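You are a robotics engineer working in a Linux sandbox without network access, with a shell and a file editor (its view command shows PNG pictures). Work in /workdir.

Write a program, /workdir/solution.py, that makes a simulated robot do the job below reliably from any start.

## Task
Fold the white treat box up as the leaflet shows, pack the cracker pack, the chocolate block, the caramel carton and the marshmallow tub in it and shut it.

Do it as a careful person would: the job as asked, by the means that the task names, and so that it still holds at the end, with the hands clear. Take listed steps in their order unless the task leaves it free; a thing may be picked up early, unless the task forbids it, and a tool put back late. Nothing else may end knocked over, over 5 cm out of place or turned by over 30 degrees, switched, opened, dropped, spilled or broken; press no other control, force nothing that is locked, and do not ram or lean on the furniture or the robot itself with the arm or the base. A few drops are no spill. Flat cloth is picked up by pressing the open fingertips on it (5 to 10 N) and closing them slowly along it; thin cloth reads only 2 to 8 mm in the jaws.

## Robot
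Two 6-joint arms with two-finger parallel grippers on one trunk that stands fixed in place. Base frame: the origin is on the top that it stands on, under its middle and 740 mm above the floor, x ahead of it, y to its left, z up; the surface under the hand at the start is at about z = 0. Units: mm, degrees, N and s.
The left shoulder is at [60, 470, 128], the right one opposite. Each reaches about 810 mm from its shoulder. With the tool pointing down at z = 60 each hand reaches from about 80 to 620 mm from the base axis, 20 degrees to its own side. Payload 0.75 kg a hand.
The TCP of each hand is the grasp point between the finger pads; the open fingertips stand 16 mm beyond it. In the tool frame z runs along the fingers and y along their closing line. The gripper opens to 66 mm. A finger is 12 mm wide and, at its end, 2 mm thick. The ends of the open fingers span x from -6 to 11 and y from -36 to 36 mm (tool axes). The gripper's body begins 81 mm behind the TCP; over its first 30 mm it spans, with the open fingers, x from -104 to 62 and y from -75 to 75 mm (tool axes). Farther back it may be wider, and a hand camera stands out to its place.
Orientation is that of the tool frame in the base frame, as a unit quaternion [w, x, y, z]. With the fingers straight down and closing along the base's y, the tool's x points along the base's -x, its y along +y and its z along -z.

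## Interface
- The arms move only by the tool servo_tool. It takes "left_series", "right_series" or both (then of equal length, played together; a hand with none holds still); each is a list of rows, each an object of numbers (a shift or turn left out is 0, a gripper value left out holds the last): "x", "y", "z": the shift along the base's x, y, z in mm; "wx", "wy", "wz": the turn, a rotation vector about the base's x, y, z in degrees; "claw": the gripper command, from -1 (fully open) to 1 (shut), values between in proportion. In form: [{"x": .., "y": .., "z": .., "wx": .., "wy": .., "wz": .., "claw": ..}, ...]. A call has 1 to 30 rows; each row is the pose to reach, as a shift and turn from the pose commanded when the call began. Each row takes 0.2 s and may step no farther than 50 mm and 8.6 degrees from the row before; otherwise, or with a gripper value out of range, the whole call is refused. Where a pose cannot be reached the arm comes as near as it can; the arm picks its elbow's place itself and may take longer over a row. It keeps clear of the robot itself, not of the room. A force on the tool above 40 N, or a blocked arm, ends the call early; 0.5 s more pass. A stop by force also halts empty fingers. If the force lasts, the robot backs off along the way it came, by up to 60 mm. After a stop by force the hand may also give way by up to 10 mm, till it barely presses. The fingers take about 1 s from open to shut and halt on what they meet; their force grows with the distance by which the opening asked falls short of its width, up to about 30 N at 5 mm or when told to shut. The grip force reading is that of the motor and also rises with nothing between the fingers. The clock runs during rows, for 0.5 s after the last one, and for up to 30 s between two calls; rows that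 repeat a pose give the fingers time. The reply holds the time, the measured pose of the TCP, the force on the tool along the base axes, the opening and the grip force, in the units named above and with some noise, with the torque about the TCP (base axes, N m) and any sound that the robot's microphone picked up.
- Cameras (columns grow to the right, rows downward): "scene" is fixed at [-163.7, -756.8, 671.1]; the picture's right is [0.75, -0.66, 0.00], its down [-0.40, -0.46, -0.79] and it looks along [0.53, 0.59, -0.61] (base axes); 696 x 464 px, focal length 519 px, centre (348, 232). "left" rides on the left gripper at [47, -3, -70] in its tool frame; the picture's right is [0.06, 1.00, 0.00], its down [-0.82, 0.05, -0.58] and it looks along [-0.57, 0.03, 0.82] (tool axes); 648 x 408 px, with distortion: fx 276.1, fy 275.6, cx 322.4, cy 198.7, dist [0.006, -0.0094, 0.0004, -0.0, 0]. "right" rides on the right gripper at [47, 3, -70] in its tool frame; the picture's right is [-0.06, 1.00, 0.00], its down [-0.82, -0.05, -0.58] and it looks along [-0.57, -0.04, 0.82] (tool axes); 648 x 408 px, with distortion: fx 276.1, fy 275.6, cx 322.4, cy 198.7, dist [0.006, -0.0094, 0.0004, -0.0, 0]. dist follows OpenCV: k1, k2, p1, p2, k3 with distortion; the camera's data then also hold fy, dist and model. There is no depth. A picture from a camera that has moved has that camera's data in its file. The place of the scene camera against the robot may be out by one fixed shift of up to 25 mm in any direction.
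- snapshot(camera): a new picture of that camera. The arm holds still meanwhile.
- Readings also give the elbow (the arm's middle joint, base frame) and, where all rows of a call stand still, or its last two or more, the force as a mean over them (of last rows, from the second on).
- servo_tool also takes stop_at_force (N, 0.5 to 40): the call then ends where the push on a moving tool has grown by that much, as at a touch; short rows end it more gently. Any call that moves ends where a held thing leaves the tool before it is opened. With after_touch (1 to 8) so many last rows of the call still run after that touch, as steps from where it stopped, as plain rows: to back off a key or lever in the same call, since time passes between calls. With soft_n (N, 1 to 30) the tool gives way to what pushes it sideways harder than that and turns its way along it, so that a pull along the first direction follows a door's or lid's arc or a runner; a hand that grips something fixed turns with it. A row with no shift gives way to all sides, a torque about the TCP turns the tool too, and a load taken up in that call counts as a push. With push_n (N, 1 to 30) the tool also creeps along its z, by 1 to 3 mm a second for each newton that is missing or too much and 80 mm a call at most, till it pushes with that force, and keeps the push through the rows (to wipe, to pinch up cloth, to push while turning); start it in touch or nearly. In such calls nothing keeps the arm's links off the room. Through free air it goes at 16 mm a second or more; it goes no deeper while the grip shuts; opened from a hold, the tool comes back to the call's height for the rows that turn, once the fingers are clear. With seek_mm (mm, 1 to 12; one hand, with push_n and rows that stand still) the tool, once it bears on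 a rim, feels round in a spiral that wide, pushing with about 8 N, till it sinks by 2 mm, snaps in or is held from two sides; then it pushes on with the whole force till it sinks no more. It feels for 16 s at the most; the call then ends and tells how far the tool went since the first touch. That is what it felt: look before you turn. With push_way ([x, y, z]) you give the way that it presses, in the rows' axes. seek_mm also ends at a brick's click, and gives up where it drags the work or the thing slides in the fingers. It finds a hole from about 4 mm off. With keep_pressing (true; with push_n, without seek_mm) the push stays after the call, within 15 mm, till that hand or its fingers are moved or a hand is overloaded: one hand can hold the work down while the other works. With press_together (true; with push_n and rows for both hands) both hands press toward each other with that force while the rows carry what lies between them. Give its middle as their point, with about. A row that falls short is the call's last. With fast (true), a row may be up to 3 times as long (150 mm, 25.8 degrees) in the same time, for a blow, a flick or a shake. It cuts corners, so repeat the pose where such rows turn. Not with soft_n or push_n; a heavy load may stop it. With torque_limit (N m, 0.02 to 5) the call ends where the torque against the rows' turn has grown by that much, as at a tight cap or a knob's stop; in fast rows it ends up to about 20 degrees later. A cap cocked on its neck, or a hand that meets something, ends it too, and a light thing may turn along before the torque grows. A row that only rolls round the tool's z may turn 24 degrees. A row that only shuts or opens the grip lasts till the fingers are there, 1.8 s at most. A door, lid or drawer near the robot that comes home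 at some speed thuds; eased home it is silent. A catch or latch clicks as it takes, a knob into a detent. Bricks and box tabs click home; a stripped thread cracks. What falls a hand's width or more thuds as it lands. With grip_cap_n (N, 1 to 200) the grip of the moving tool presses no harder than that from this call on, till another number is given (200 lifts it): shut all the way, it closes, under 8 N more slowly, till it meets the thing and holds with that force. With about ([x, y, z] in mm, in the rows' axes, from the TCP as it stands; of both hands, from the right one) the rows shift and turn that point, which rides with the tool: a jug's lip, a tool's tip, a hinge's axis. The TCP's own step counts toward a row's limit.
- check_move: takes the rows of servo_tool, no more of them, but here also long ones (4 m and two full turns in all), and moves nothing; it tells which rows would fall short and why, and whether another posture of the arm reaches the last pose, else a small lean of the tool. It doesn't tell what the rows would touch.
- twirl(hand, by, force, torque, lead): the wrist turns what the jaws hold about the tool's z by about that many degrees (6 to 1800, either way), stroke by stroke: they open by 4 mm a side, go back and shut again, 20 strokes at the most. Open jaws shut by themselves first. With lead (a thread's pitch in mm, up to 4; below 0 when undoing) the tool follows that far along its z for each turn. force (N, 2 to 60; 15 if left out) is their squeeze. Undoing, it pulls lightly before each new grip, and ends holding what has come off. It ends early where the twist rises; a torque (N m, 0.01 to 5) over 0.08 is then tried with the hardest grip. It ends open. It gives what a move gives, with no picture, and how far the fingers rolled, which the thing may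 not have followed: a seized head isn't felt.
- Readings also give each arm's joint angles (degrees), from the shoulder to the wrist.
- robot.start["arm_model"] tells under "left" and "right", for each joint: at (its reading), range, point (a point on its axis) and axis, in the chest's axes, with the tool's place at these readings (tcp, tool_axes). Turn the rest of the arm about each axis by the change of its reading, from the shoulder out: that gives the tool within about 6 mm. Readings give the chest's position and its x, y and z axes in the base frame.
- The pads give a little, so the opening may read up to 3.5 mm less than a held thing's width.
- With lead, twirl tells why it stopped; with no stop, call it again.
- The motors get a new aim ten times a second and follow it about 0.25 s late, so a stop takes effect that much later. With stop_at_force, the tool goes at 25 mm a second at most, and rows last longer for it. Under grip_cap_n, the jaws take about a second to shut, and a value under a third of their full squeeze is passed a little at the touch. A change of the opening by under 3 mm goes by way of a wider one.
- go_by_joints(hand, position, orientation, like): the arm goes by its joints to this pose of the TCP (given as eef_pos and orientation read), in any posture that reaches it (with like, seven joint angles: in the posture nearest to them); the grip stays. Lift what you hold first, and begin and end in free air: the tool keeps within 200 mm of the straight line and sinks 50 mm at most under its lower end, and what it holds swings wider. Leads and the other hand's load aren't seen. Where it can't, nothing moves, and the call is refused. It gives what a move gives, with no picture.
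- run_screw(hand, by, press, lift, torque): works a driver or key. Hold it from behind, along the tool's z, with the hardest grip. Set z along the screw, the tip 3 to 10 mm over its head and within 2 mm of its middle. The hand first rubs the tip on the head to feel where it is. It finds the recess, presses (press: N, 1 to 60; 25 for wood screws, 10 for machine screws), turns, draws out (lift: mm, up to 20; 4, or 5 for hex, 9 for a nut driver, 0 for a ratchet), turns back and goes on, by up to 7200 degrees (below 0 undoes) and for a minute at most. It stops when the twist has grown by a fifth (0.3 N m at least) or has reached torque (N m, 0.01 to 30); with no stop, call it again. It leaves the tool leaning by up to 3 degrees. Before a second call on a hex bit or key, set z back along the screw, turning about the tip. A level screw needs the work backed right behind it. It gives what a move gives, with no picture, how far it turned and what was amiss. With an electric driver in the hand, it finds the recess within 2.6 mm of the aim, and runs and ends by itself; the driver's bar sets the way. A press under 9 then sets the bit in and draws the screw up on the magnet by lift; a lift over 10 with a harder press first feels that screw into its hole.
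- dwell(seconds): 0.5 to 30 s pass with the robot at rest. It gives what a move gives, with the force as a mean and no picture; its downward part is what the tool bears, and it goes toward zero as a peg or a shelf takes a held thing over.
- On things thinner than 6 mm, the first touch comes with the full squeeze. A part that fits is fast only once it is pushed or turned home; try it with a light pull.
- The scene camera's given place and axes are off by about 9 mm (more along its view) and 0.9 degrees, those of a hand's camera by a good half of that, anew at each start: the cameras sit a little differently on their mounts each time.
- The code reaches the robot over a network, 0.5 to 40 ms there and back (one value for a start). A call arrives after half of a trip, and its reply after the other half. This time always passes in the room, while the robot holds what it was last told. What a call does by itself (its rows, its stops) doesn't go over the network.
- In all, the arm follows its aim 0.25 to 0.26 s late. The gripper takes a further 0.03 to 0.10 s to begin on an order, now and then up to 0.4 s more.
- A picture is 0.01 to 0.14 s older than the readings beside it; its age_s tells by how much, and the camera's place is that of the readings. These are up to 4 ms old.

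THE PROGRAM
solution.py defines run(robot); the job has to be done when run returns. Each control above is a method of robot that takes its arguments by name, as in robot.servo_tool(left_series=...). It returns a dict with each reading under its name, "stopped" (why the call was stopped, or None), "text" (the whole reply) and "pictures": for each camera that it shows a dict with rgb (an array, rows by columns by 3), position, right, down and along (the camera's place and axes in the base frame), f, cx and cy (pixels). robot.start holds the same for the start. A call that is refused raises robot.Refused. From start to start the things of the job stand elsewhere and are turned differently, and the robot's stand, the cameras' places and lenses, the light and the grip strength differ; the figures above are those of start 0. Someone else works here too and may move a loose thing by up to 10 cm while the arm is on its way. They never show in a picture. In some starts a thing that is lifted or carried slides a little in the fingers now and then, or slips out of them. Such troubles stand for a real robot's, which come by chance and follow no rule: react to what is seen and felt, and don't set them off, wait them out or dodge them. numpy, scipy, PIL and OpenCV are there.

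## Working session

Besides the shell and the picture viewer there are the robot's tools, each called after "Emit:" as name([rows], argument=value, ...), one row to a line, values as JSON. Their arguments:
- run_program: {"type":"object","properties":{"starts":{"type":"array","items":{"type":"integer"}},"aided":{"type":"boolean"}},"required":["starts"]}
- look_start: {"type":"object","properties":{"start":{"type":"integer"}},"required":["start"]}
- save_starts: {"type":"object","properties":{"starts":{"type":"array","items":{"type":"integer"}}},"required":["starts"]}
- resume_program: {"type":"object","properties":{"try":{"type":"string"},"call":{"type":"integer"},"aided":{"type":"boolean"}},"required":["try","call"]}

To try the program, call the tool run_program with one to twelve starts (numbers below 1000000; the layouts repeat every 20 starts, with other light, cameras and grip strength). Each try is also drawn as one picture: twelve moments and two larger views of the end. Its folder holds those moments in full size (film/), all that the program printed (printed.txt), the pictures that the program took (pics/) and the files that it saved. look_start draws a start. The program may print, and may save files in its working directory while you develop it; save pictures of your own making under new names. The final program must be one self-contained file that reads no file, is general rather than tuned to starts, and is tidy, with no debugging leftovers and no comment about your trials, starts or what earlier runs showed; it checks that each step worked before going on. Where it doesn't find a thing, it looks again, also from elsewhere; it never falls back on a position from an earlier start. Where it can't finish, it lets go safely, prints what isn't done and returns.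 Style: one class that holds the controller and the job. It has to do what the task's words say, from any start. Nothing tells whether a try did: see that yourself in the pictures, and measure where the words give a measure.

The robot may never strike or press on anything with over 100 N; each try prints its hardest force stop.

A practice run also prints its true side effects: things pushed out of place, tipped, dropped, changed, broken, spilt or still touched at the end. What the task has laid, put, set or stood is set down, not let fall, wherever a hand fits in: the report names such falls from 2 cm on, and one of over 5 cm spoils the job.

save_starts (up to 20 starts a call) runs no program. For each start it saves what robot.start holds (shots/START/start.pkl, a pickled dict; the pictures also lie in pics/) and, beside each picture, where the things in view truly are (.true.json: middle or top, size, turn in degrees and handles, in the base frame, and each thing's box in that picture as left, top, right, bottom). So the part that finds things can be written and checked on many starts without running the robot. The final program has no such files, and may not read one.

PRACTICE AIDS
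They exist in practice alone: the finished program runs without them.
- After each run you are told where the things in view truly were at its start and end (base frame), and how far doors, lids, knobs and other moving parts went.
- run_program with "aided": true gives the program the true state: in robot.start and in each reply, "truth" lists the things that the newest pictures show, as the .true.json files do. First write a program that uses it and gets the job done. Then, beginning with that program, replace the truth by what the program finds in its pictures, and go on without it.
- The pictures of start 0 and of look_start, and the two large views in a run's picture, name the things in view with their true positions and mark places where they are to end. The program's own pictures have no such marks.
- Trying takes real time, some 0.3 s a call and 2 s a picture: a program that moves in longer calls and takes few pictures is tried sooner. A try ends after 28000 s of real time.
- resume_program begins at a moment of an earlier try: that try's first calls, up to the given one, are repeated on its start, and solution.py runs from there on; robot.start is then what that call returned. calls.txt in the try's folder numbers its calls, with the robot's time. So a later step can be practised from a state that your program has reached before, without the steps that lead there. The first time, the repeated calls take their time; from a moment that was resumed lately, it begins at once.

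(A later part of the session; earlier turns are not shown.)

View /workdir/runs/066_start303/film.png

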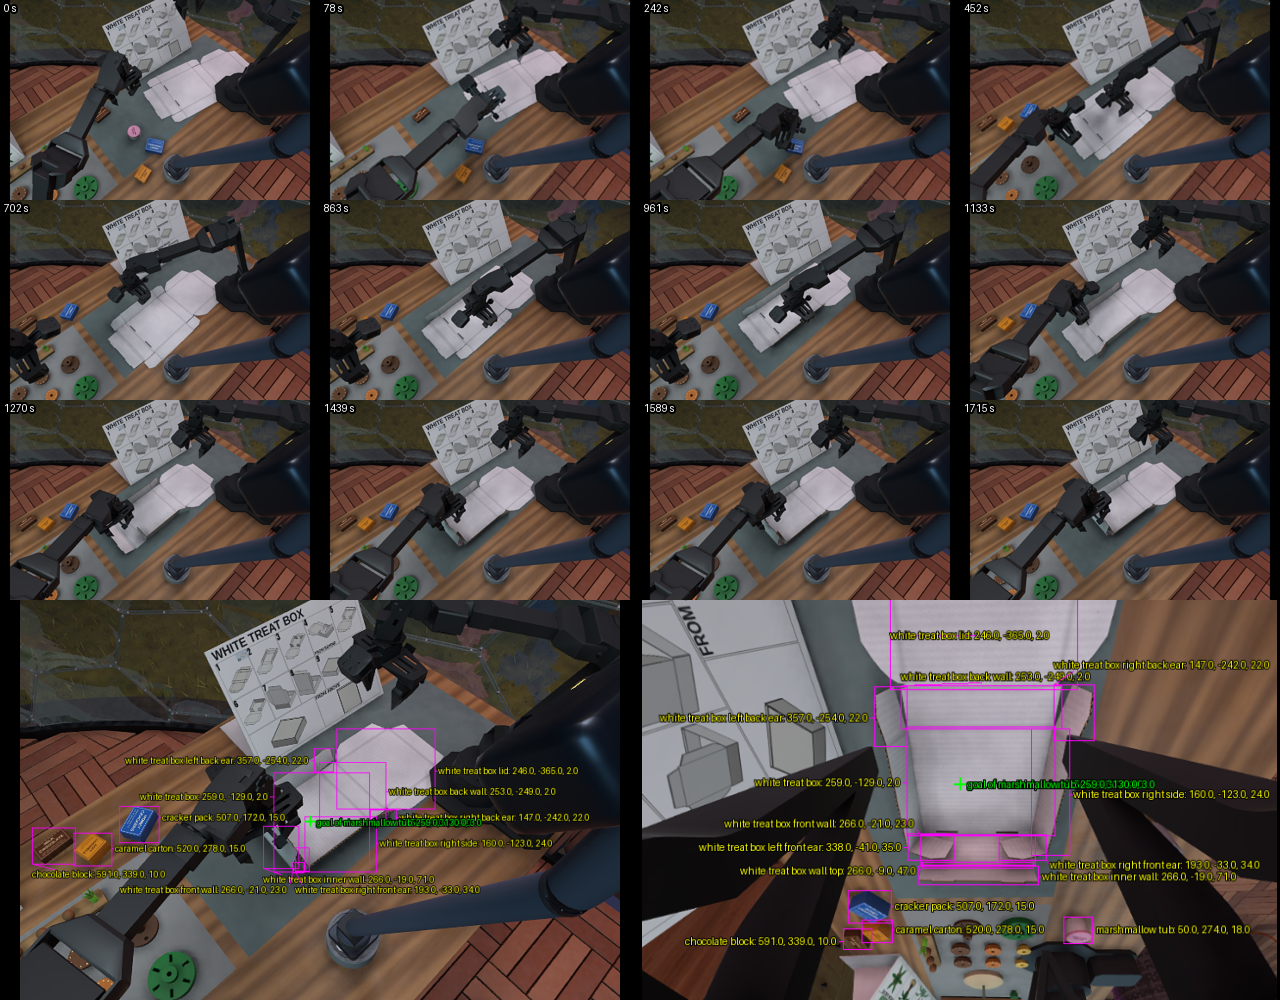

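```bash
cd /workdir/src; python - <<'EOF'
from load import *
L=pickle.load(open('../runs/066_start303/log.pkl','rb'))
print([(l['n'],list(l['pictures'])[0][0]) for l in L if l['tag']=='snap' and 125<l['n']<180])
for l in L:
    if 152<l['n']<175 and l['tag']=='move': print(l['n'],np.round(l['left_eef_pos']),np.round(l['left_force']),np.round(l['left_joint angles']),np.round(l['left_elbow']))
import collections
for d in sorted(glob.glob('../runs/06[56]*')+glob.glob('../runs/059*')):
    L=pickle.load(open(d+'/log.pkl','rb')); l=[l for l in L if l['n']==400][0]; print(d[-3:],[tuple(v[:2].round().astype(int).tolist()) for v in job(l).treats.values()],end='; ')
EOF
python sc.py 066_start303:140:l 066_start303:165:l 066_start303:169:l 066_start303:172:l
```

```text
[(127, 'l'), (131, 'l'), (134, 'l'), (150, 'l'), (152, 'l'), (154, 'l'), (157, 'l'), (171, 'l'), (173, 'l'), (177, 'r'), (179, 'r')]
153 [398.  82. 136.] [-10.   9.  -4.] [ 48.  34.   0.  57.   4.  89. 146.] [207. 310. 343.]
155 [403.  75. 113.] [ 6. -8. -2.] [ 46.  31.   0.  68.  10.  76. -24.] [204. 323. 355.]
156 [404.  73. 110.] [ 10. -11.   1.] [ 45.  31.   0.  69.  10.  74. -42.] [204. 324. 355.]
158 [401.  84. 106.] [-4.  5.  1.] [ 47.  34.   0.  62.   4.  84. 128.] [210. 310. 341.]
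159 [403.  83.  92.] [-2.  2.  1.] [ 47.  35.   0.  64.   4.  81. 146.] [211. 307. 339.]
160 [402.  83.  66.] [ 3. -3.  0.] [ 47.  37.   0.  66.   4.  78. 146.] [214. 303. 333.]
161 [399.  85.  25.] [-7.  8. -1.] [ 47.  39.   0.  71.   4.  72. 146.] [219. 298. 325.]
162 [400.  85.  26.] [-2.  3.  0.] [ 47.  39.   0.  71.   4.  72. 146.] [219. 298. 325.]
163 [399.  86.  67.] [-3.  5. -4.] [ 47.  36.   0.  67.   4.  78. 145.] [213. 305. 335.]
164 [589. 348.  70.] [-3.  1. -1.] [ 12.  43.   0.  53.   4.  84. 110.] [304. 419. 305.]
165 [589. 348.  59.] [-10.   2.  -2.] [ 12.  44.   0.  55.   4.  83. 110.] [306. 419. 303.]
166 [593. 347.  37.] [ 1.  0. -1.] [ 12.  46.   0.  56.   3.  80. 110.] [310. 418. 296.]
167 [591. 347.  24.] [-6.  0. -2.] [ 12.  46.   0.  58.   4.  78. 110.] [312. 417. 294.]
168 [592. 347.  24.] [1. 0. 1.] [ 12.  46.   0.  58.   4.  77. 110.] [312. 417. 294.]
169 [590. 346. 114.] [-2.  1. -4.] [ 12.  43.   0.  45.   4.  93. 110.] [304. 419. 305.]
170 [591. 350. 133.] [ 2. -1. -2.] [  8.  40.   0.  49.  13.  90. 106.] [295. 437. 321.]
172 [594. 346. 116.] [-3.  0.  1.] [  8.  41.   0.  51.  13.  87. 103.] [298. 435. 317.]
174 [259. 329. 228.] [ 7. -4.  3.] [ 32. -21.   0. 112.   4.  90. -44.] [ 14. 499. 429.]
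300 [(501, 111), (104, 220), (573, 256), (19, 277)]; 301 [(514, 168), (56, 267), (364, 265), (513, 265)]; 302 [(560, 218), (558, 328), (92, 229), (20, 290)]; 305 [(60, 137), (200, 255), (561, 216), (300, 287)]; 307 [(104, 218), (486, 172), (562, 277), (562, 373)]; 310 [(53, 144), (162, 243), (354, 350), (561, 265)]; Traceback (most recent call last):
  File "<stdin>", line 8, in <module>
IndexError: list index out of range
```

View /workdir/tmp/a.png

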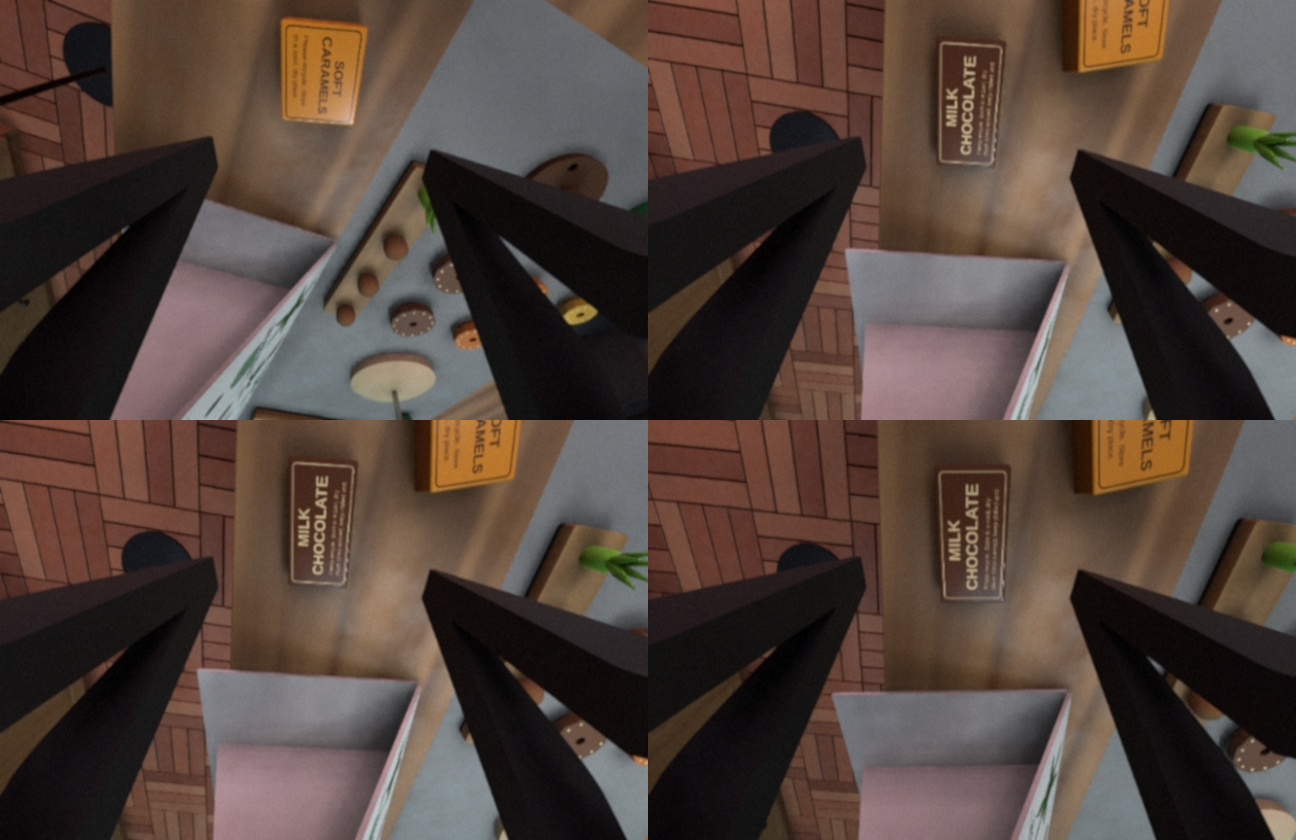

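```bash
cd /workdir/src; cat > pl.py <<'EOF'
from load import *
D={}
for d in sorted(glob.glob('../runs/059*')+glob.glob('../runs/065*')): D[int(d[-3:])%20]=d
ims=[]; S={}
for k,d in sorted(D.items()):
    n0=int([l for l in open(d+'/out.txt') if '#ft' in l][0].split()[0])
    J,V,L=load(d,lambda n:n0<n<n0+18); V=V[:7]; total=count=1e-5
    for v in V:
        g,c,f=J.plan(v,(330,270),340,0,2); w=(f*(v.place[2]/norm(g-v.place))**8)[...,None]; total,count=total+w*c,count+w
    im=np.ascontiguousarray((total/count)**.7*230)
    for y in (300,400): cv2.line(im,(0,(y+70)//2),(340,(y+70)//2),(255,255,0),1)
    cv2.line(im,(255,0),(255,340),(255,255,0),1)
    l=[l for l in L if l['n']<=300 and 'state' in l][-1]
    for p in job(l).treats.values(): cv2.circle(im,(int(p[0]+10)//2,int(p[1]+70)//2),12,(255,0,0),2)
    cv2.putText(im,str(k),(5,60),0,.7,(255,255,255),2); ims.append(im[35:300])
mont(ims,4,1)
EOF
python pl.py
```

```text
(no output)
```

View /workdir/tmp/a.png

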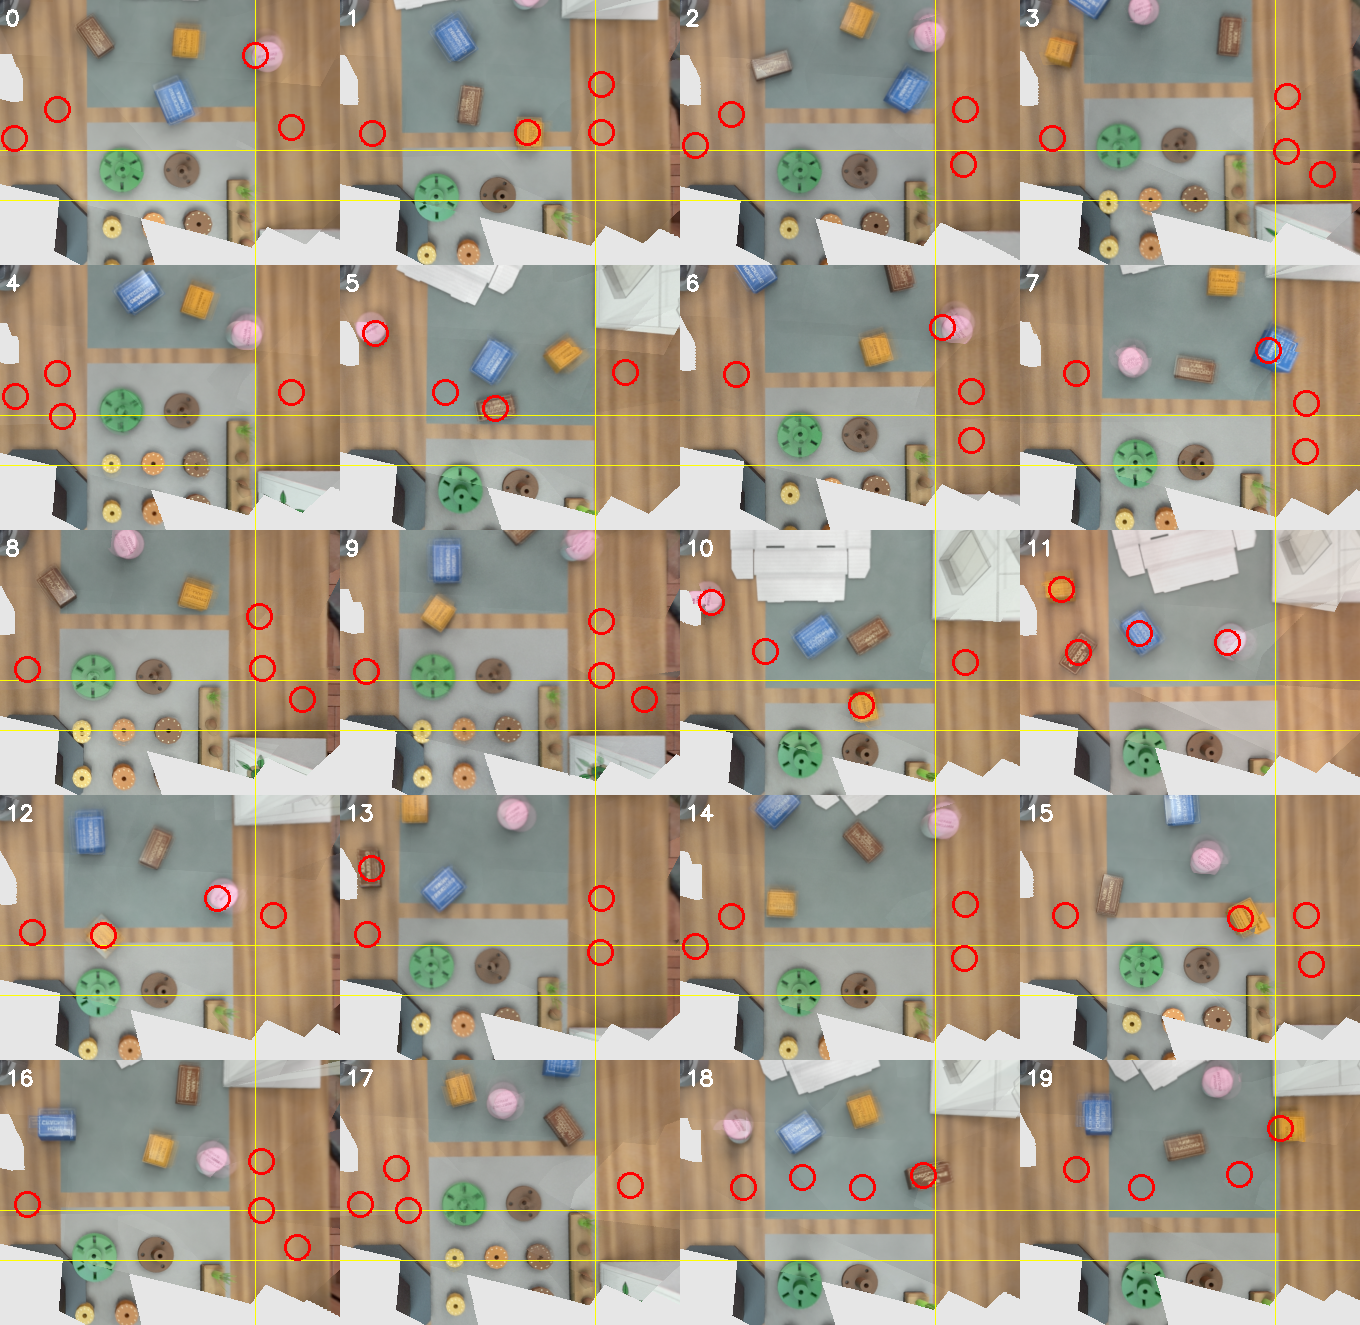

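```bash
cd /workdir/src; python - <<'EOF'
from ed import *
between('b_arm.py' if 'def room' in open('b_arm.py').read() else 'a_head.py','    @staticmethod\n    def room','    # ------------------------------------------------------------------ motion','''    def off_stands(self, x, y, z):
        """How far points lie before the leaflet stands, or inside the lane between them."""
        return np.maximum(430 + .7 * z - x, np.minimum(y - self.lane[0], self.lane[1] - y))

    def room(self, tip, tool):
        """Gap between the hand and the trunk behind it or the leaflet stands ahead of it."""
        x, y, z = (GRIPPER @ tool.T + tip).T
        return min(np.hypot(x + .3 * z, y).min() - 45, self.off_stands(x, y, z).min())

''')
sub('a_head.py',"        self.spots = self.held = None\n","        self.spots = self.held = None\n        self.lane = 150, 400\n")
sub('d_treats.py',"""        self.spots = self.bare_spots(views)
""","""        self.spots = self.bare_spots(views)
        x, y, gap = self.spots.T
        taken, middle = y[(abs(x - 575) <= 6) & (gap < 8)], np.mean(self.lane)
        self.lane = taken[taken < middle].max(initial=-200), taken[taken > middle].min(initial=500)
""")
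sub('d_treats.py',"""            fit &= (self.off_work_space(spots) > 170) & (abs(spots[:, 1] - 270) < 110)
        cost = norm((spots - pose)[:, :2]) + 30 * np.maximum(0, 55 - gap)
""","""            fit &= ((self.off_work_space(spots) > 170) & (abs(spots[:, 1] - 230) < 150)
                    & (norm(spots[:, :2]) > 180))
        gap = np.minimum(gap, self.off_stands(spots[:, 0], spots[:, 1], 100) - 65)
        cost = norm((spots - pose)[:, :2]) + 30 * np.maximum(0, 55 - gap)
""")
EOF
cat dry.py; cat > pl2.py <<'EOF'
from load import *
D={}
for d in sorted(glob.glob('../runs/059*')+glob.glob('../runs/065*')): D[int(d[-3:])%20]=d
ims=[]; S={}
for k,d in sorted(D.items()):
    n0,n1=[int([l for l in open(d+'/out.txt') if t in l][0].split()[0]) for t in('#ft','#smta')]
    J,V,L=load(d,lambda n:n0<n<n0+18); V=V[:7]; total=count=1e-5
    for v in V:
        g,c,f=J.plan(v,(330,270),340,0,2); w=(f*(v.place[2]/norm(g-v.place))**8)[...,None]; total,count=total+w*c,count+w
    im=np.ascontiguousarray((total/count)**.7*230)
    J.lane=150,400; J.survey=lambda h:V; J.spot_treat=lambda *a:[]; J.find_treat=lambda n:J.treats[n]; J.treats=job([l for l in L if l['n']==n1][0]).treats; J.find_treats()
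    for y in J.lane: cv2.line(im,(255,int(y+70)//2),(340,int(y+70)//2),(255,255,0),1)
    def carry(name,grip,target,h):
        J.treats[name]=target; tip,tool=J.grip_pose(name,target,grip[2]); P=(GRIPPER@tool.T+tip)[:,:2]
        cv2.polylines(im,[cv2.convexHull(((P+(10,70))/2).astype(np.int32))],True,(0,0,255),1)
    J.carry=carry
    for n in TREATS:
        for i in range(4):
            if J.set_aside(n): break
    for p in J.treats.values(): cv2.circle(im,(int(p[0]+10)//2,int(p[1]+70)//2),12,(255,0,0),2)
    cv2.putText(im,str(k),(5,60),0,.7,(255,255,255),2); ims.append(im[35:300]); print(k,*J.lane,end='; ')
mont(ims,5,.8)
EOF
python pl2.py
```

```text
# kinematic dry run: dry.py layout [try call]
import sys,pickle,json,glob,numpy as np,os
sys.path.insert(0,'/workdir'); sys.path.insert(0,'/workdir/dev'); os.makedirs('/workdir/tmp/'+sys.argv[1],exist_ok=True); os.chdir('/workdir/tmp/'+sys.argv[1])
import solution as S, base0 as K, geo
from scipy.spatial import cKDTree
class R:
    Refused=KeyError
    def __init__(s,st):
        s.start=pickle.load(open(f'/workdir/shots/{st}/start.pkl','rb')); s.start['truth']=sum([json.load(open(f))['things'] for f in glob.glob(f'/workdir/shots/{st}/pics/*.true.json')],[]); s.n=0; pics=s.start['pictures']; s.st=st
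        if len(sys.argv)>2: s.start=[l for l in pickle.load(open(glob.glob(f'/workdir/runs/{sys.argv[2]}*/log.pkl')[0],'rb')) if l['n']<=int(sys.argv[3]) and 'left_eef_pos' in l][-1]; s.n=int(sys.argv[3])
        s.p={h:(np.array(s.start[h+'_eef_pos']),K.q2R(s.start[h+'_orientation'])) for h in K.SH}; s.q={h:np.delete(s.start[h+'_joint angles'],2) for h in K.SH}; s.cur=dict(s.start); s.cur['pictures']=pics
        s.p={h:K.fk(h,q+K.SAG*K.grav(h,q)) for h,q in s.q.items()}
    def servo_tool(s,**k):
        s.n+=1; p0=dict(s.p); N=max(len(k.get(h+'_series',[])) for h in K.SH); m=dict(gap=99,z=99,leaf=99,pole=99,dq=0,q4=99)
        for i in range(N):
            for h in K.SH:
                if h+'_series' not in k: continue
                r=k[h+'_series'][i]; n=(p0[h][0]+[r[c] for c in 'xyz'],K.rv([r['w'+c] for c in 'xyz'])@p0[h][1])
                assert np.linalg.norm(n[0]-s.p[h][0])<50 and np.linalg.norm(K.vr(n[1]@s.p[h][1].T))<8.6,(s.n,i)
                s.p[h]=n; q=K.ik(h,*n,s.q[h]); m['dq']=max(m['dq'],abs(q-s.q[h]).max()); m['q4']=min(m['q4'],abs(q[4])); s.q[h]=q; n=K.fk(h,q-K.SAG*K.grav(h,q))
                s.cur[h+'_eef_pos']=n[0]; s.cur[h+'_orientation']=K.Rot.from_matrix(n[1]).as_quat()[[3,0,1,2]]; s.cur[h+'_grip_width']=min(66,(1-r['claw'])*33+9)
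            B={h:(geo.BODY+[0,0,16])@s.p[h][1].T+s.p[h][0] for h in K.SH}; a=np.vstack(list(B.values()))
            m['gap']=min(m['gap'],cKDTree(B['left']).query(B['right'],distance_upper_bound=99)[0].min()); m['z']=min(m['z'],a[:,2].min()); m['leaf']=min(m['leaf'],s.leaf(np.vstack([a]+[(geo.fingers(66)+[0,0,16])@s.p[h][1].T+s.p[h][0] for h in K.SH]))); m['pole']=min(m['pole'],np.hypot(a[:,0]+.3*a[:,2],a[:,1]).min()-30)
        bad={k:round(v) for k,v in m.items() if (v>dict(xmax=425,dq=22)[k] if k in('xmax','dq') else v<15)}
        for k,v in bad.items(): key=(S.CUR.title.replace(' the',''),k); BAD[key]=(max if k=='dq' else min)(BAD.get(key,v),v)
        return dict(s.cur)
    def leaf(s,a):
        t=[t for t in s.start['truth'] if t['name']=='box leaflet']
        if not t: return 99
        p=(a-[*t[0]['centre'][:2],0])@S.rot(z=t[0]['yaw']+90); return np.max([(-96.5+.73*p[:,2]-p[:,0])*.8,abs(p[:,1])-210,p[:,2]-265],0).min()
    def snapshot(s,camera): s.n+=1; return dict(s.cur)
    def dwell(s,seconds): s.n+=1; return dict(s.cur)
exec(open('/workdir/dev/base1.py').read().split('TIP=')[0],vars(K))
S.Dev.spot_blank=lambda s,v:s.robot.box
S.Dev.calibrate_on=lambda s,v,d:True
if os.path.exists('/workdir/src/dryfix.py'): exec(open('/workdir/src/dryfix.py').read())
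for st in (range(int(sys.argv[1][3]),20,2) if sys.argv[1][:3]=='all' else [int(sys.argv[1])]):
    BAD={}; S.FULL=st in(1,3) or len(sys.argv[1])<3; S.run(R(st)); print(st,*['%s:%s=%d;'%(*k,v) for k,v in BAD.items()]); o=open('out.txt').read()
    if 'Error' in o or '!' in o or 'DONE' not in o: print(st,*[l[:230] for l in o.split('\n') if '!' in l],o[-400:] if 'Error' in o else '',sep='\n')
print('dry done')
0 150 400; 1 150 400; 2 150 400; 3 150 400; 4 150 400; 5 150 400; 6 150 400; 7 150 400; 8 150 400; 9 150 400; 10 150 400; 11 150 400; 12 150 400; 13 150 400; 14 150 400; 15 150 400; 16 150 400; 17 150 400; 18 150 400; 19 150 400; Traceback (most recent call last):
  File "<stdin>", line 12, in <module>
  File "/workdir/src/ed.py", line 2, in sub
    s=open(f).read(); assert a in s,(f,a); open(f,'w').write(s.replace(a,b,cnt))
                             ^^^^^^
AssertionError: ('a_head.py', '        self.spots = self.held = None\n')
```

View /workdir/tmp/a.png

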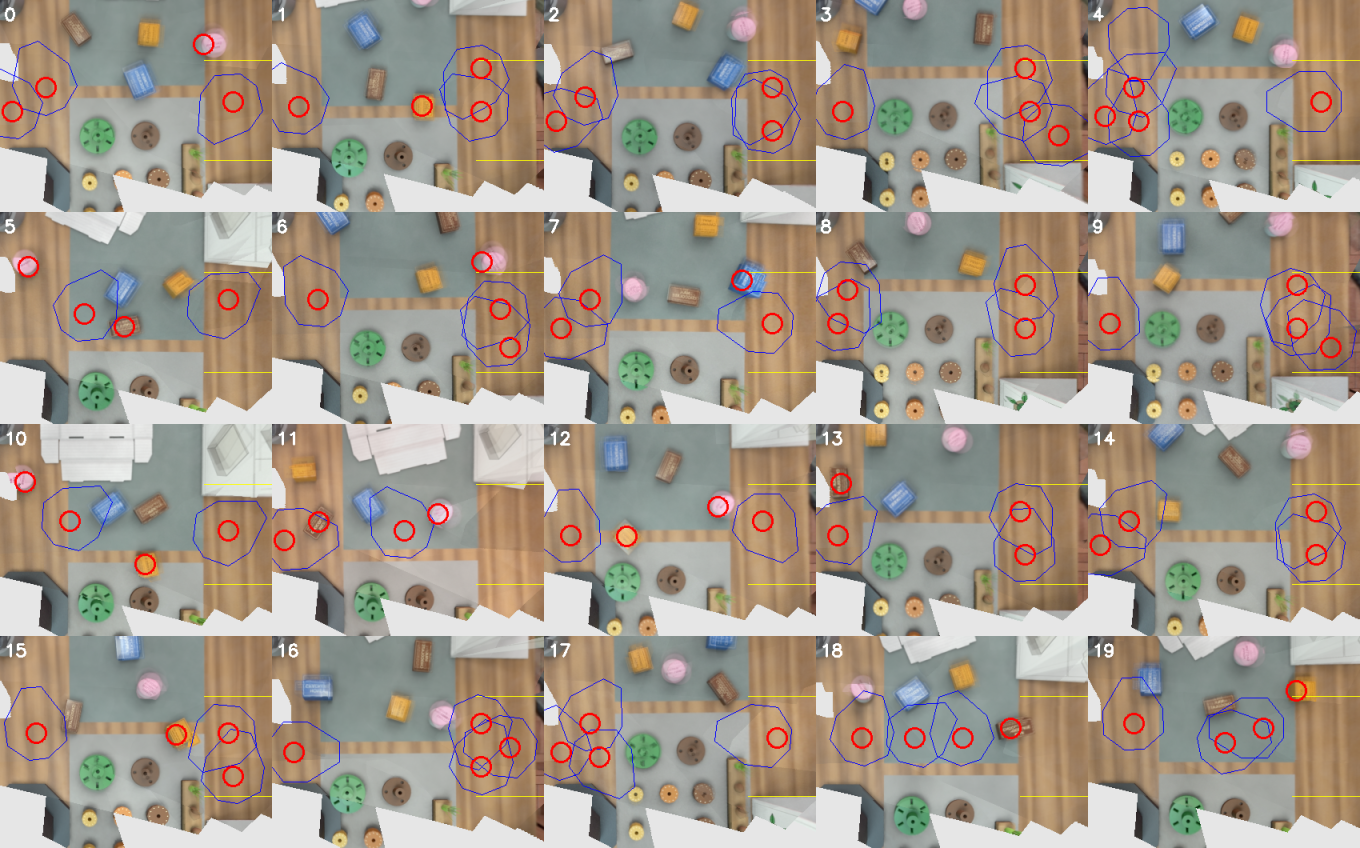

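```bash
cd /workdir/src; python - <<'EOF'
from ed import *
sub('b_arm.py',"        self.spots = self.held = None\n","        self.spots = self.held = None\n        self.lane = 150, 400\n")
sub('d_treats.py',"""        self.spots = self.bare_spots(views)
""","""        self.spots = self.bare_spots(views)
        x, y, gap = self.spots.T
        taken, middle = y[(abs(x - 575) <= 6) & (gap < 8)], np.mean(self.lane)
        self.lane = taken[taken < middle].max(initial=-200), taken[taken > middle].min(initial=500)
""")
sub('d_treats.py',"""            fit &= (self.off_work_space(spots) > 170) & (abs(spots[:, 1] - 270) < 110)
        cost = norm((spots - pose)[:, :2]) + 30 * np.maximum(0, 55 - gap)
""","""            fit &= ((self.off_work_space(spots) > 170) & (abs(spots[:, 1] - 230) < 150)
                    & (norm(spots[:, :2]) > 180))
        gap = np.minimum(gap, self.off_stands(spots[:, 0], spots[:, 1], 100) - 65)
        cost = norm((spots - pose)[:, :2]) + 30 * np.maximum(0, 55 - gap)
""")
EOF
python pl2.py
```

```text
0 122.0 434.0; 1 50.0 458.0; 2 -58.0 446.0; 3 -118.0 386.0; 4 -34.0 398.0; 5 146.0 470.0; 6 158.0 434.0; 7 38.0 470.0; 8 -34.0 398.0; 9 -10.0 398.0; 10 194.0 470.0; 11 170.0 458.0; 12 62.0 458.0; 13 2.0 446.0; 14 26.0 458.0; 15 -46.0 434.0; 16 62.0 458.0; 17 -22.0 374.0; 18 122.0 470.0; 19 146.0 458.0; 
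```

View /workdir/tmp/a.png

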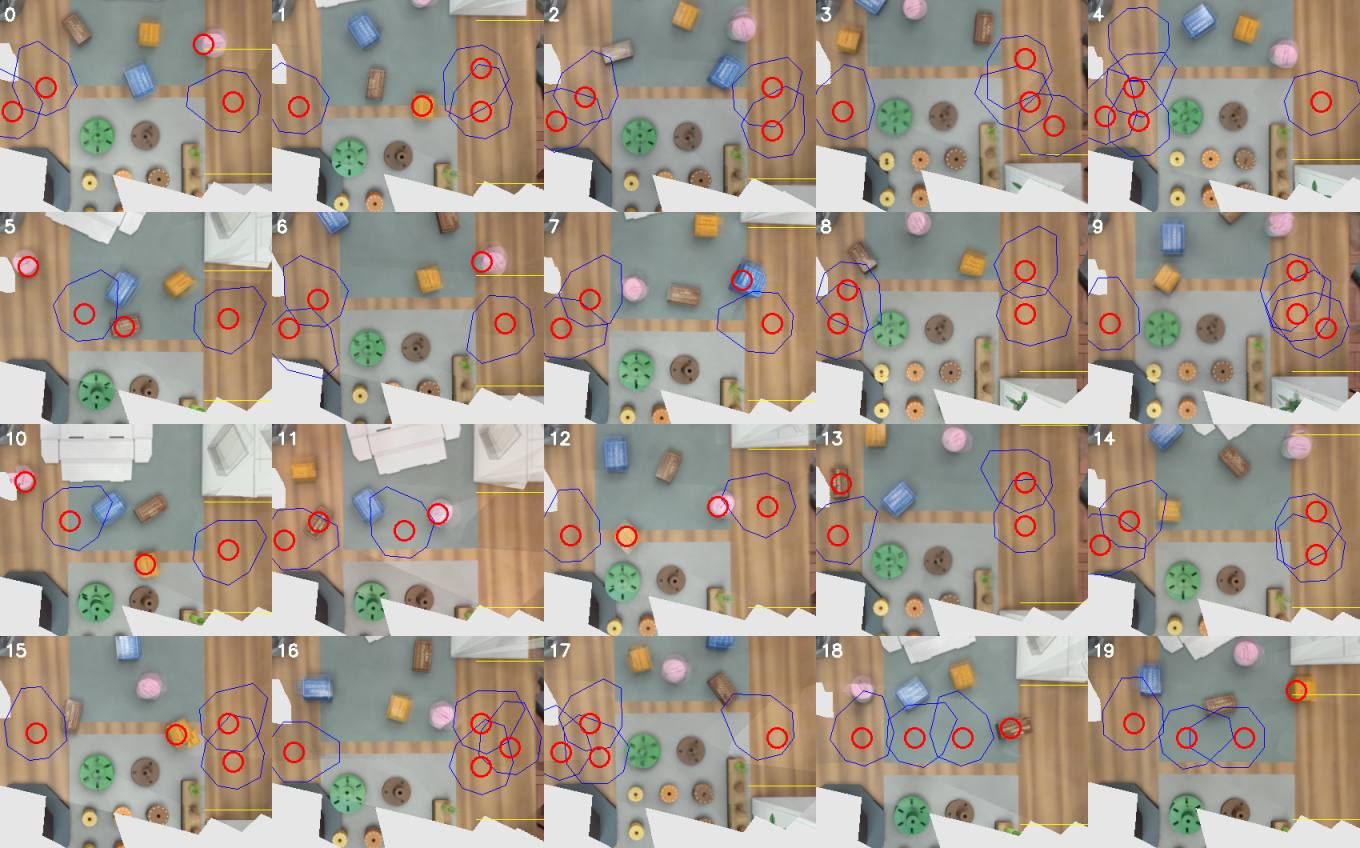

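```bash
cd /workdir/src; python - <<'EOF'
from ed import *
between('d_treats.py',"    def find_treats(self):","    def set_aside",'''    def find_treats(self):
        """Finds the treats, the bare spots round them and the lane between the leaflet stands."""
        views = self.survey(LEFT)
        for name in TREATS:
            for pose in self.spot_treat(name, views)[:1]:
                self.treats[name] = pose
        for name in TREATS:
            self.find_treat(name)
        self.spots = self.bare_spots(views)
        x, y, gap = self.spots.T
        taken, middle = y[(abs(x - 575) <= 6) & (gap < 8)], np.mean(self.lane)
        self.lane = taken[taken < middle].max(initial=-200), taken[taken > middle].min(initial=500)
        return True

''')
sub('d_treats.py',"""        gap = 4 * cv2.distanceTransform""","""        for pose in self.treats.values():
            bare |= norm(grid[..., :2] - pose[:2]) < 62
        gap = 4 * cv2.distanceTransform""")
sub('d_treats.py','''"""Places on the table as (x, y, distance to the nearest thing that stands out from it)."""''','''"""Places on the table as (x, y, distance to the nearest thing that is no treat)."""''')
sub('d_treats.py',"(abs(spots[:, 1] - 230) < 150)\n                    & (norm(spots[:, :2]) > 180))","(abs(spots[:, 1] - 270) < 110)")
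sub('d_treats.py',"fit &= ((self.off_work","fit &= (self.off_work")
EOF
python pl2.py
```

```text
0 122.0 434.0; 1 50.0 458.0; 2 -58.0 446.0; 3 -118.0 386.0; 4 -34.0 398.0; 5 146.0 470.0; 6 158.0 434.0; 7 38.0 470.0; 8 -34.0 398.0; 9 -10.0 398.0; 10 194.0 470.0; 11 170.0 458.0; 12 62.0 458.0; 13 2.0 446.0; 14 26.0 458.0; 15 -46.0 434.0; 16 62.0 458.0; 17 -22.0 374.0; 18 122.0 470.0; 19 86.0 458.0; 
```

View /workdir/tmp/a.png

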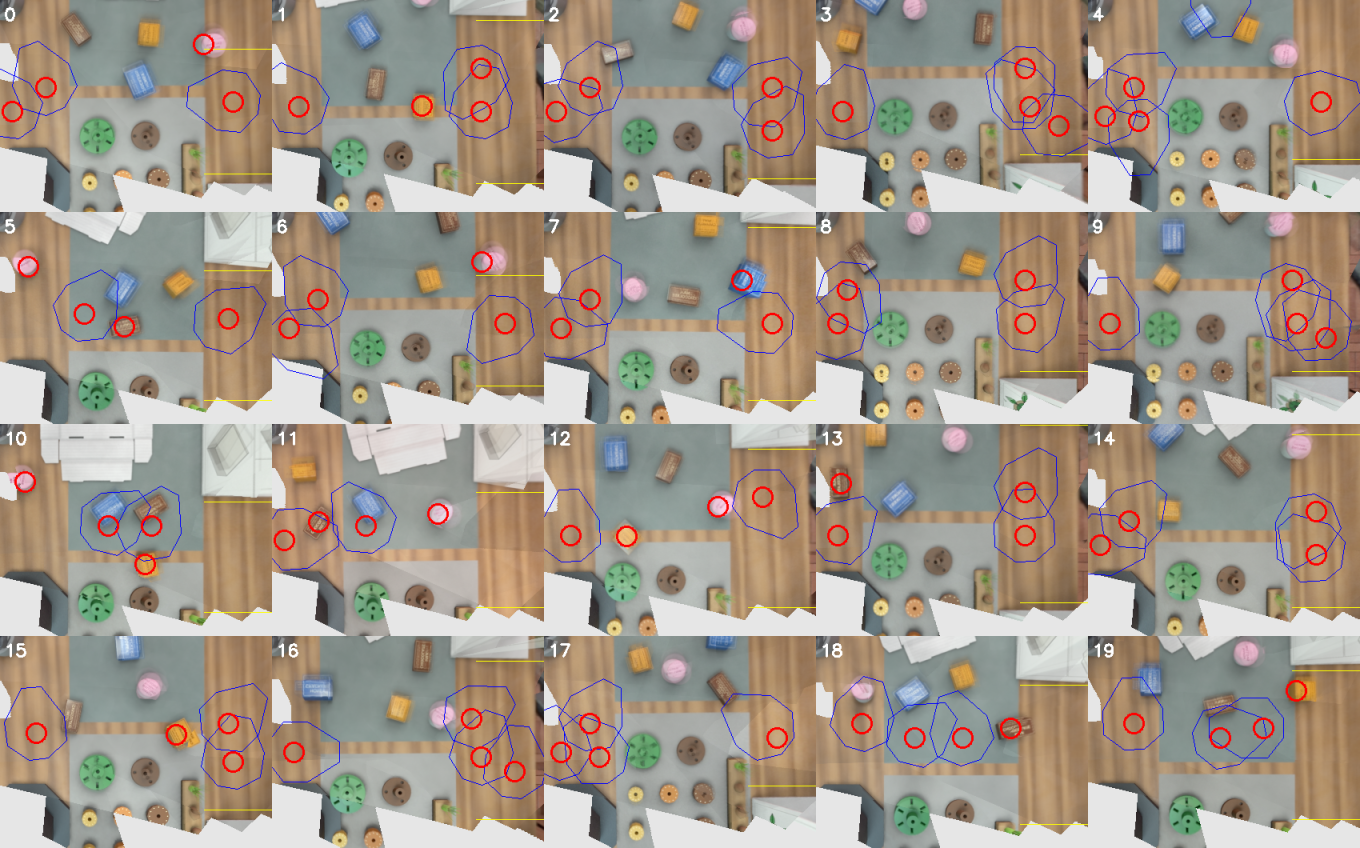

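```bash
cd /workdir/src; python - <<'EOF'
from ed import *
sub('d_treats.py',"(self.off_work_space(spots) > 170)","(self.off_work_space(spots) > 158)")
sub('pl2.py',"print(k,*J.lane,end='; ')","print(k,int(min(J.off_stands(p[0],p[1],100) for p in T)),int(min(RM)),int(min(norm((a-b)[:2]) for a in J.treats.values() for b in J.treats.values() if a is not b)),end='; ')")
sub('pl2.py',"    def carry(name,grip,target,h):\n","    T=[];RM=[]\n    def carry(name,grip,target,h):\n        T.append(target); RM.append(J.room(*J.grip_pose(name,target,grip[2])))\n")
EOF
python pl2.py; grep -n "def spare_pose" -A22 d_treats.py
```

```text
0 132 53 101; 1 120 62 108; 2 120 50 101; 3 72 -4 86; 4 144 59 96; 5 120 41 98; 6 120 50 96; 7 192 116 96; 8 120 47 108; 9 84 27 80; 10 132 54 108; 11 264 166 97; 12 120 52 113; 13 168 56 108; 14 132 62 96; 15 120 50 96; 16 120 51 91; 17 120 62 87; 18 144 84 120; 19 120 55 99; 208:    def spare_pose(self, name, grip):
209-        """The nearest bare spot outside the work space or, for the right hand, in easy reach of
210-        the left one."""
211-        hand, turn, lean = grip
212-        pose, spots = self.treats[name], self.spots
213-        gap = np.min([spots[:, 2]] + [norm((spots - other)[:, :2]) - 42
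214-                                      for key, other in self.treats.items() if key != name], 0)
215-        reach = norm((spots - SHOULDER[LEFT])[:, :2])
216-        fit = (gap > 35) & (reach > 170) & (reach < 560) & (spots[:, 0] > 10)
217-        if hand == LEFT:
218-            fit &= (self.off_work_space(spots) > 158) & (abs(spots[:, 1] - 270) < 110)
219-        gap = np.minimum(gap, self.off_stands(spots[:, 0], spots[:, 1], 100) - 65)
220-        cost = norm((spots - pose)[:, :2]) + 30 * np.maximum(0, 55 - gap)
221-        for x, y, _ in spots[fit][cost[fit].argsort()]:
222-            merit, change = max(
223-                (self.merit(hand, *self.grip_pose(name, (x, y, pose[2] + turn + change), lean))
224-                 - abs(change) / 15, change) for change in range(-180, 180, 30))
225-            if merit > 170:
226-                return vec(x, y, pose[2] + turn + change)
227-        raise InterruptedError(f"there is no room to set the {name} aside")
228-
229-    def find_treats(self):
230-        """Finds the treats, the bare spots round them and the lane between the leaflet stands."""
```

```bash
cd /workdir/src; sed -e 's/for k,d in sorted(D.items()):/for k,d in [(3,D[3]),(9,D[9])]:/' -e 's/^    for p in J.treats.values(): cv2.circle/    S=J.spots.reshape(67,67,3); print(S[0,8:22,0]); [print(int(r[0,1]),r[8:22,2].astype(int)) for r in S[32:52:2]]; print(J.treats,[round(max(J.merit(LEFT,*J.grip_pose(n,(82,182,a),0)) for a in range(0,360,30)))])\n&/' pl2.py > pl3.py; python pl3.py
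```

```text
[ -4.   8.  20.  32.  44.  56.  68.  80.  92. 104. 116. 128. 140. 152.]
134 [ 0  0  0 11 19 28 36 45 36 30 28 28 28 31]
158 [ 0  0  0  0  4 16 28 36 24 12  4  4  5 11]
182 [ 0  0  0  0  8 20 32 34 23 14  8 11 12 12]
206 [ 0  0  0  0  8 20 32 32 20  8  0  0  0  4]
230 [ 8  4  8 11 16 26 37 32 20  8  0  0  0  0]
254 [30 28 29 33 37 43 47 36 24 12  0  0  0  0]
278 [54 52 53 55 59 63 51 39 28 19 11  0  0  0]
302 [47 48 48 51 55 52 51 39 28 19 16 11  0  0]
326 [24 24 24 28 31 28 28 28 24 12  0  0  0  0]
350 [ 0  0  4  8 11  5  4  5  4  5  0  0  0  4]
{'marshmallow tub': array([ 56., 278., 285.]), 'cracker pack': array([512., 170.,  92.]), 'caramel carton': array([524., 266., 228.]), 'chocolate block': array([596., 314., 366.])} [250]
3 72 -4 86; [ -4.   8.  20.  32.  44.  56.  68.  80.  92. 104. 116. 128. 140. 152.]
134 [ 0  0  0  0  4 12 24 25 14  8  0  0  5 16]
158 [ 0  0  0  0  0  8 20 24 12  0  4  4 16 26]
182 [ 0  0  0  0  0  8 20 26 16  8  8 12 16 26]
206 [ 0  0  0  0  0  8 20 24 12  0  0  0  4 14]
230 [12 12 12 12 16 19 28 24 12  0  0  0  0  0]
254 [36 36 36 36 38 42 36 24 12  0  0  0  0  0]
278 [60 60 60 60 60 48 36 24 12  0  0  0  0  0]
302 [53 52 52 52 52 49 37 25 14  8  0  0  0  0]
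326 [29 28 28 28 28 28 28 24 12  0  0  0  0  0]
350 [8 4 4 4 4 4 4 4 4 0 0 0 0 4]
{'marshmallow tub': array([500., 170., 105.]), 'cracker pack': array([ 44., 278., 268.]), 'caramel carton': array([512., 278., 304.]), 'chocolate block': array([584., 314., 230.])} [250]
9 84 27 80; 
```

```bash
cd /workdir/src; python - <<'EOF'
from ed import *
sub('d_treats.py',"""        bare = (odd < 24) & (edges < 26) & (table.max(2) > 120)
""","""        brink = (edges > 25) & (grid[..., 0] > 400)
        bare = (odd < 24) & ~brink & (table.max(2) > 120)
""")
EOF
python pl2.py
```

```text
0 168 97 107; 1 120 62 103; 2 120 50 96; 3 120 62 96; 4 144 59 91; 5 120 41 98; 6 120 50 98; 7 192 116 129; 8 120 47 84; 9 120 51 108; 10 132 54 108; 11 276 173 97; 12 120 52 113; 13 168 56 105; 14 132 62 107; 15 216 77 96; 16 144 62 98; 17 120 62 96; 18 144 84 120; 19 120 55 99; 
```

View /workdir/tmp/a.png

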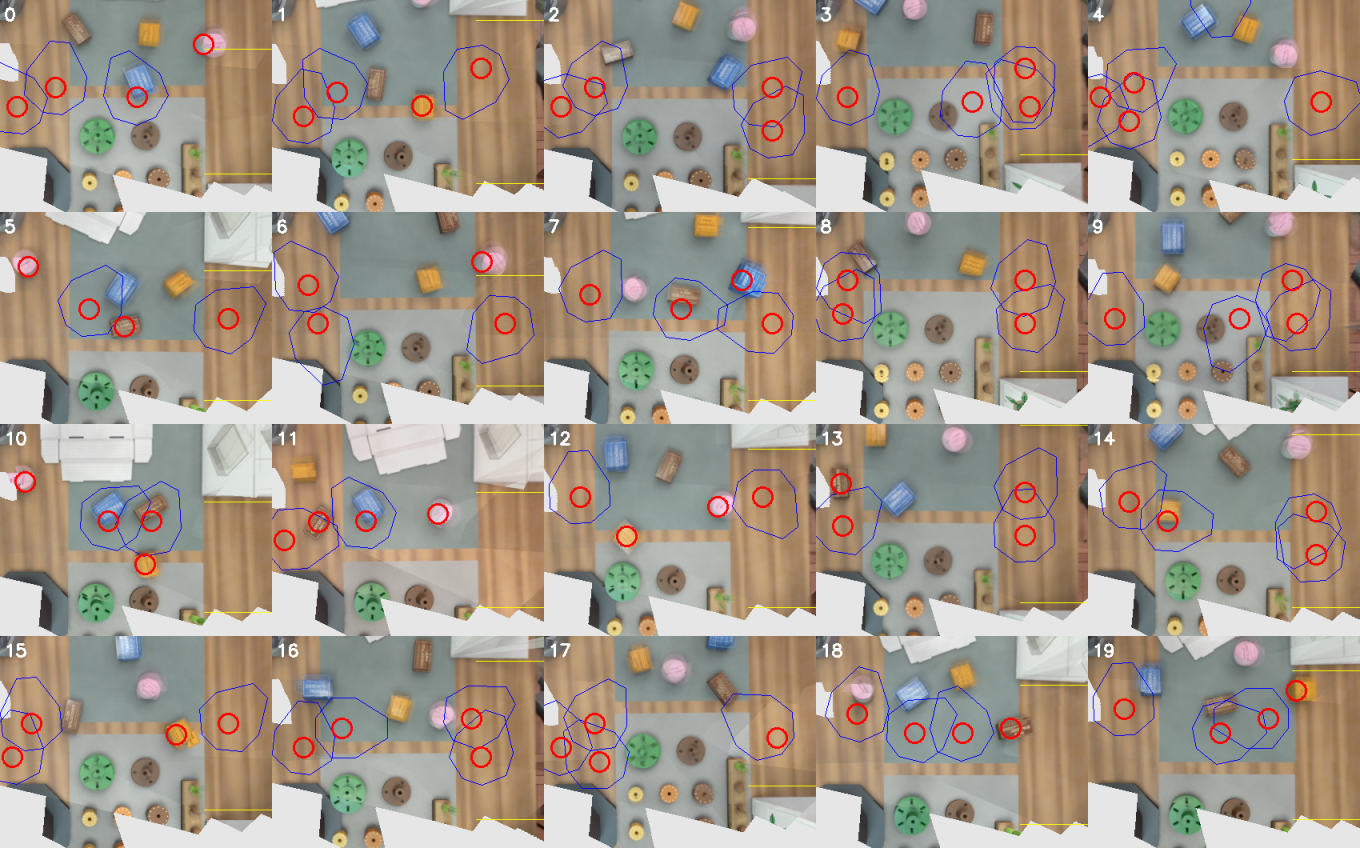

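```bash
cd /workdir/src; echo 'def experiment(j): j.play()' > x2.py; ./mk.sh x2.py; (python dry.py all0 > /tmp/d0.txt 2>&1 &  python dry.py all1 > /tmp/d1.txt 2>&1; wait); cut -c1-260 /tmp/d0.txt /tmp/d1.txt
```

```text
0
2
4
6
8
10
12
14
16
18
dry done
1 raising far side:z=5; raising near side:z=12; turning far front ear in:leaf=6;
1

3 raising far side:z=5; raising near side:z=12;
3

5
7
9
11
13
15
17
19
dry done
```

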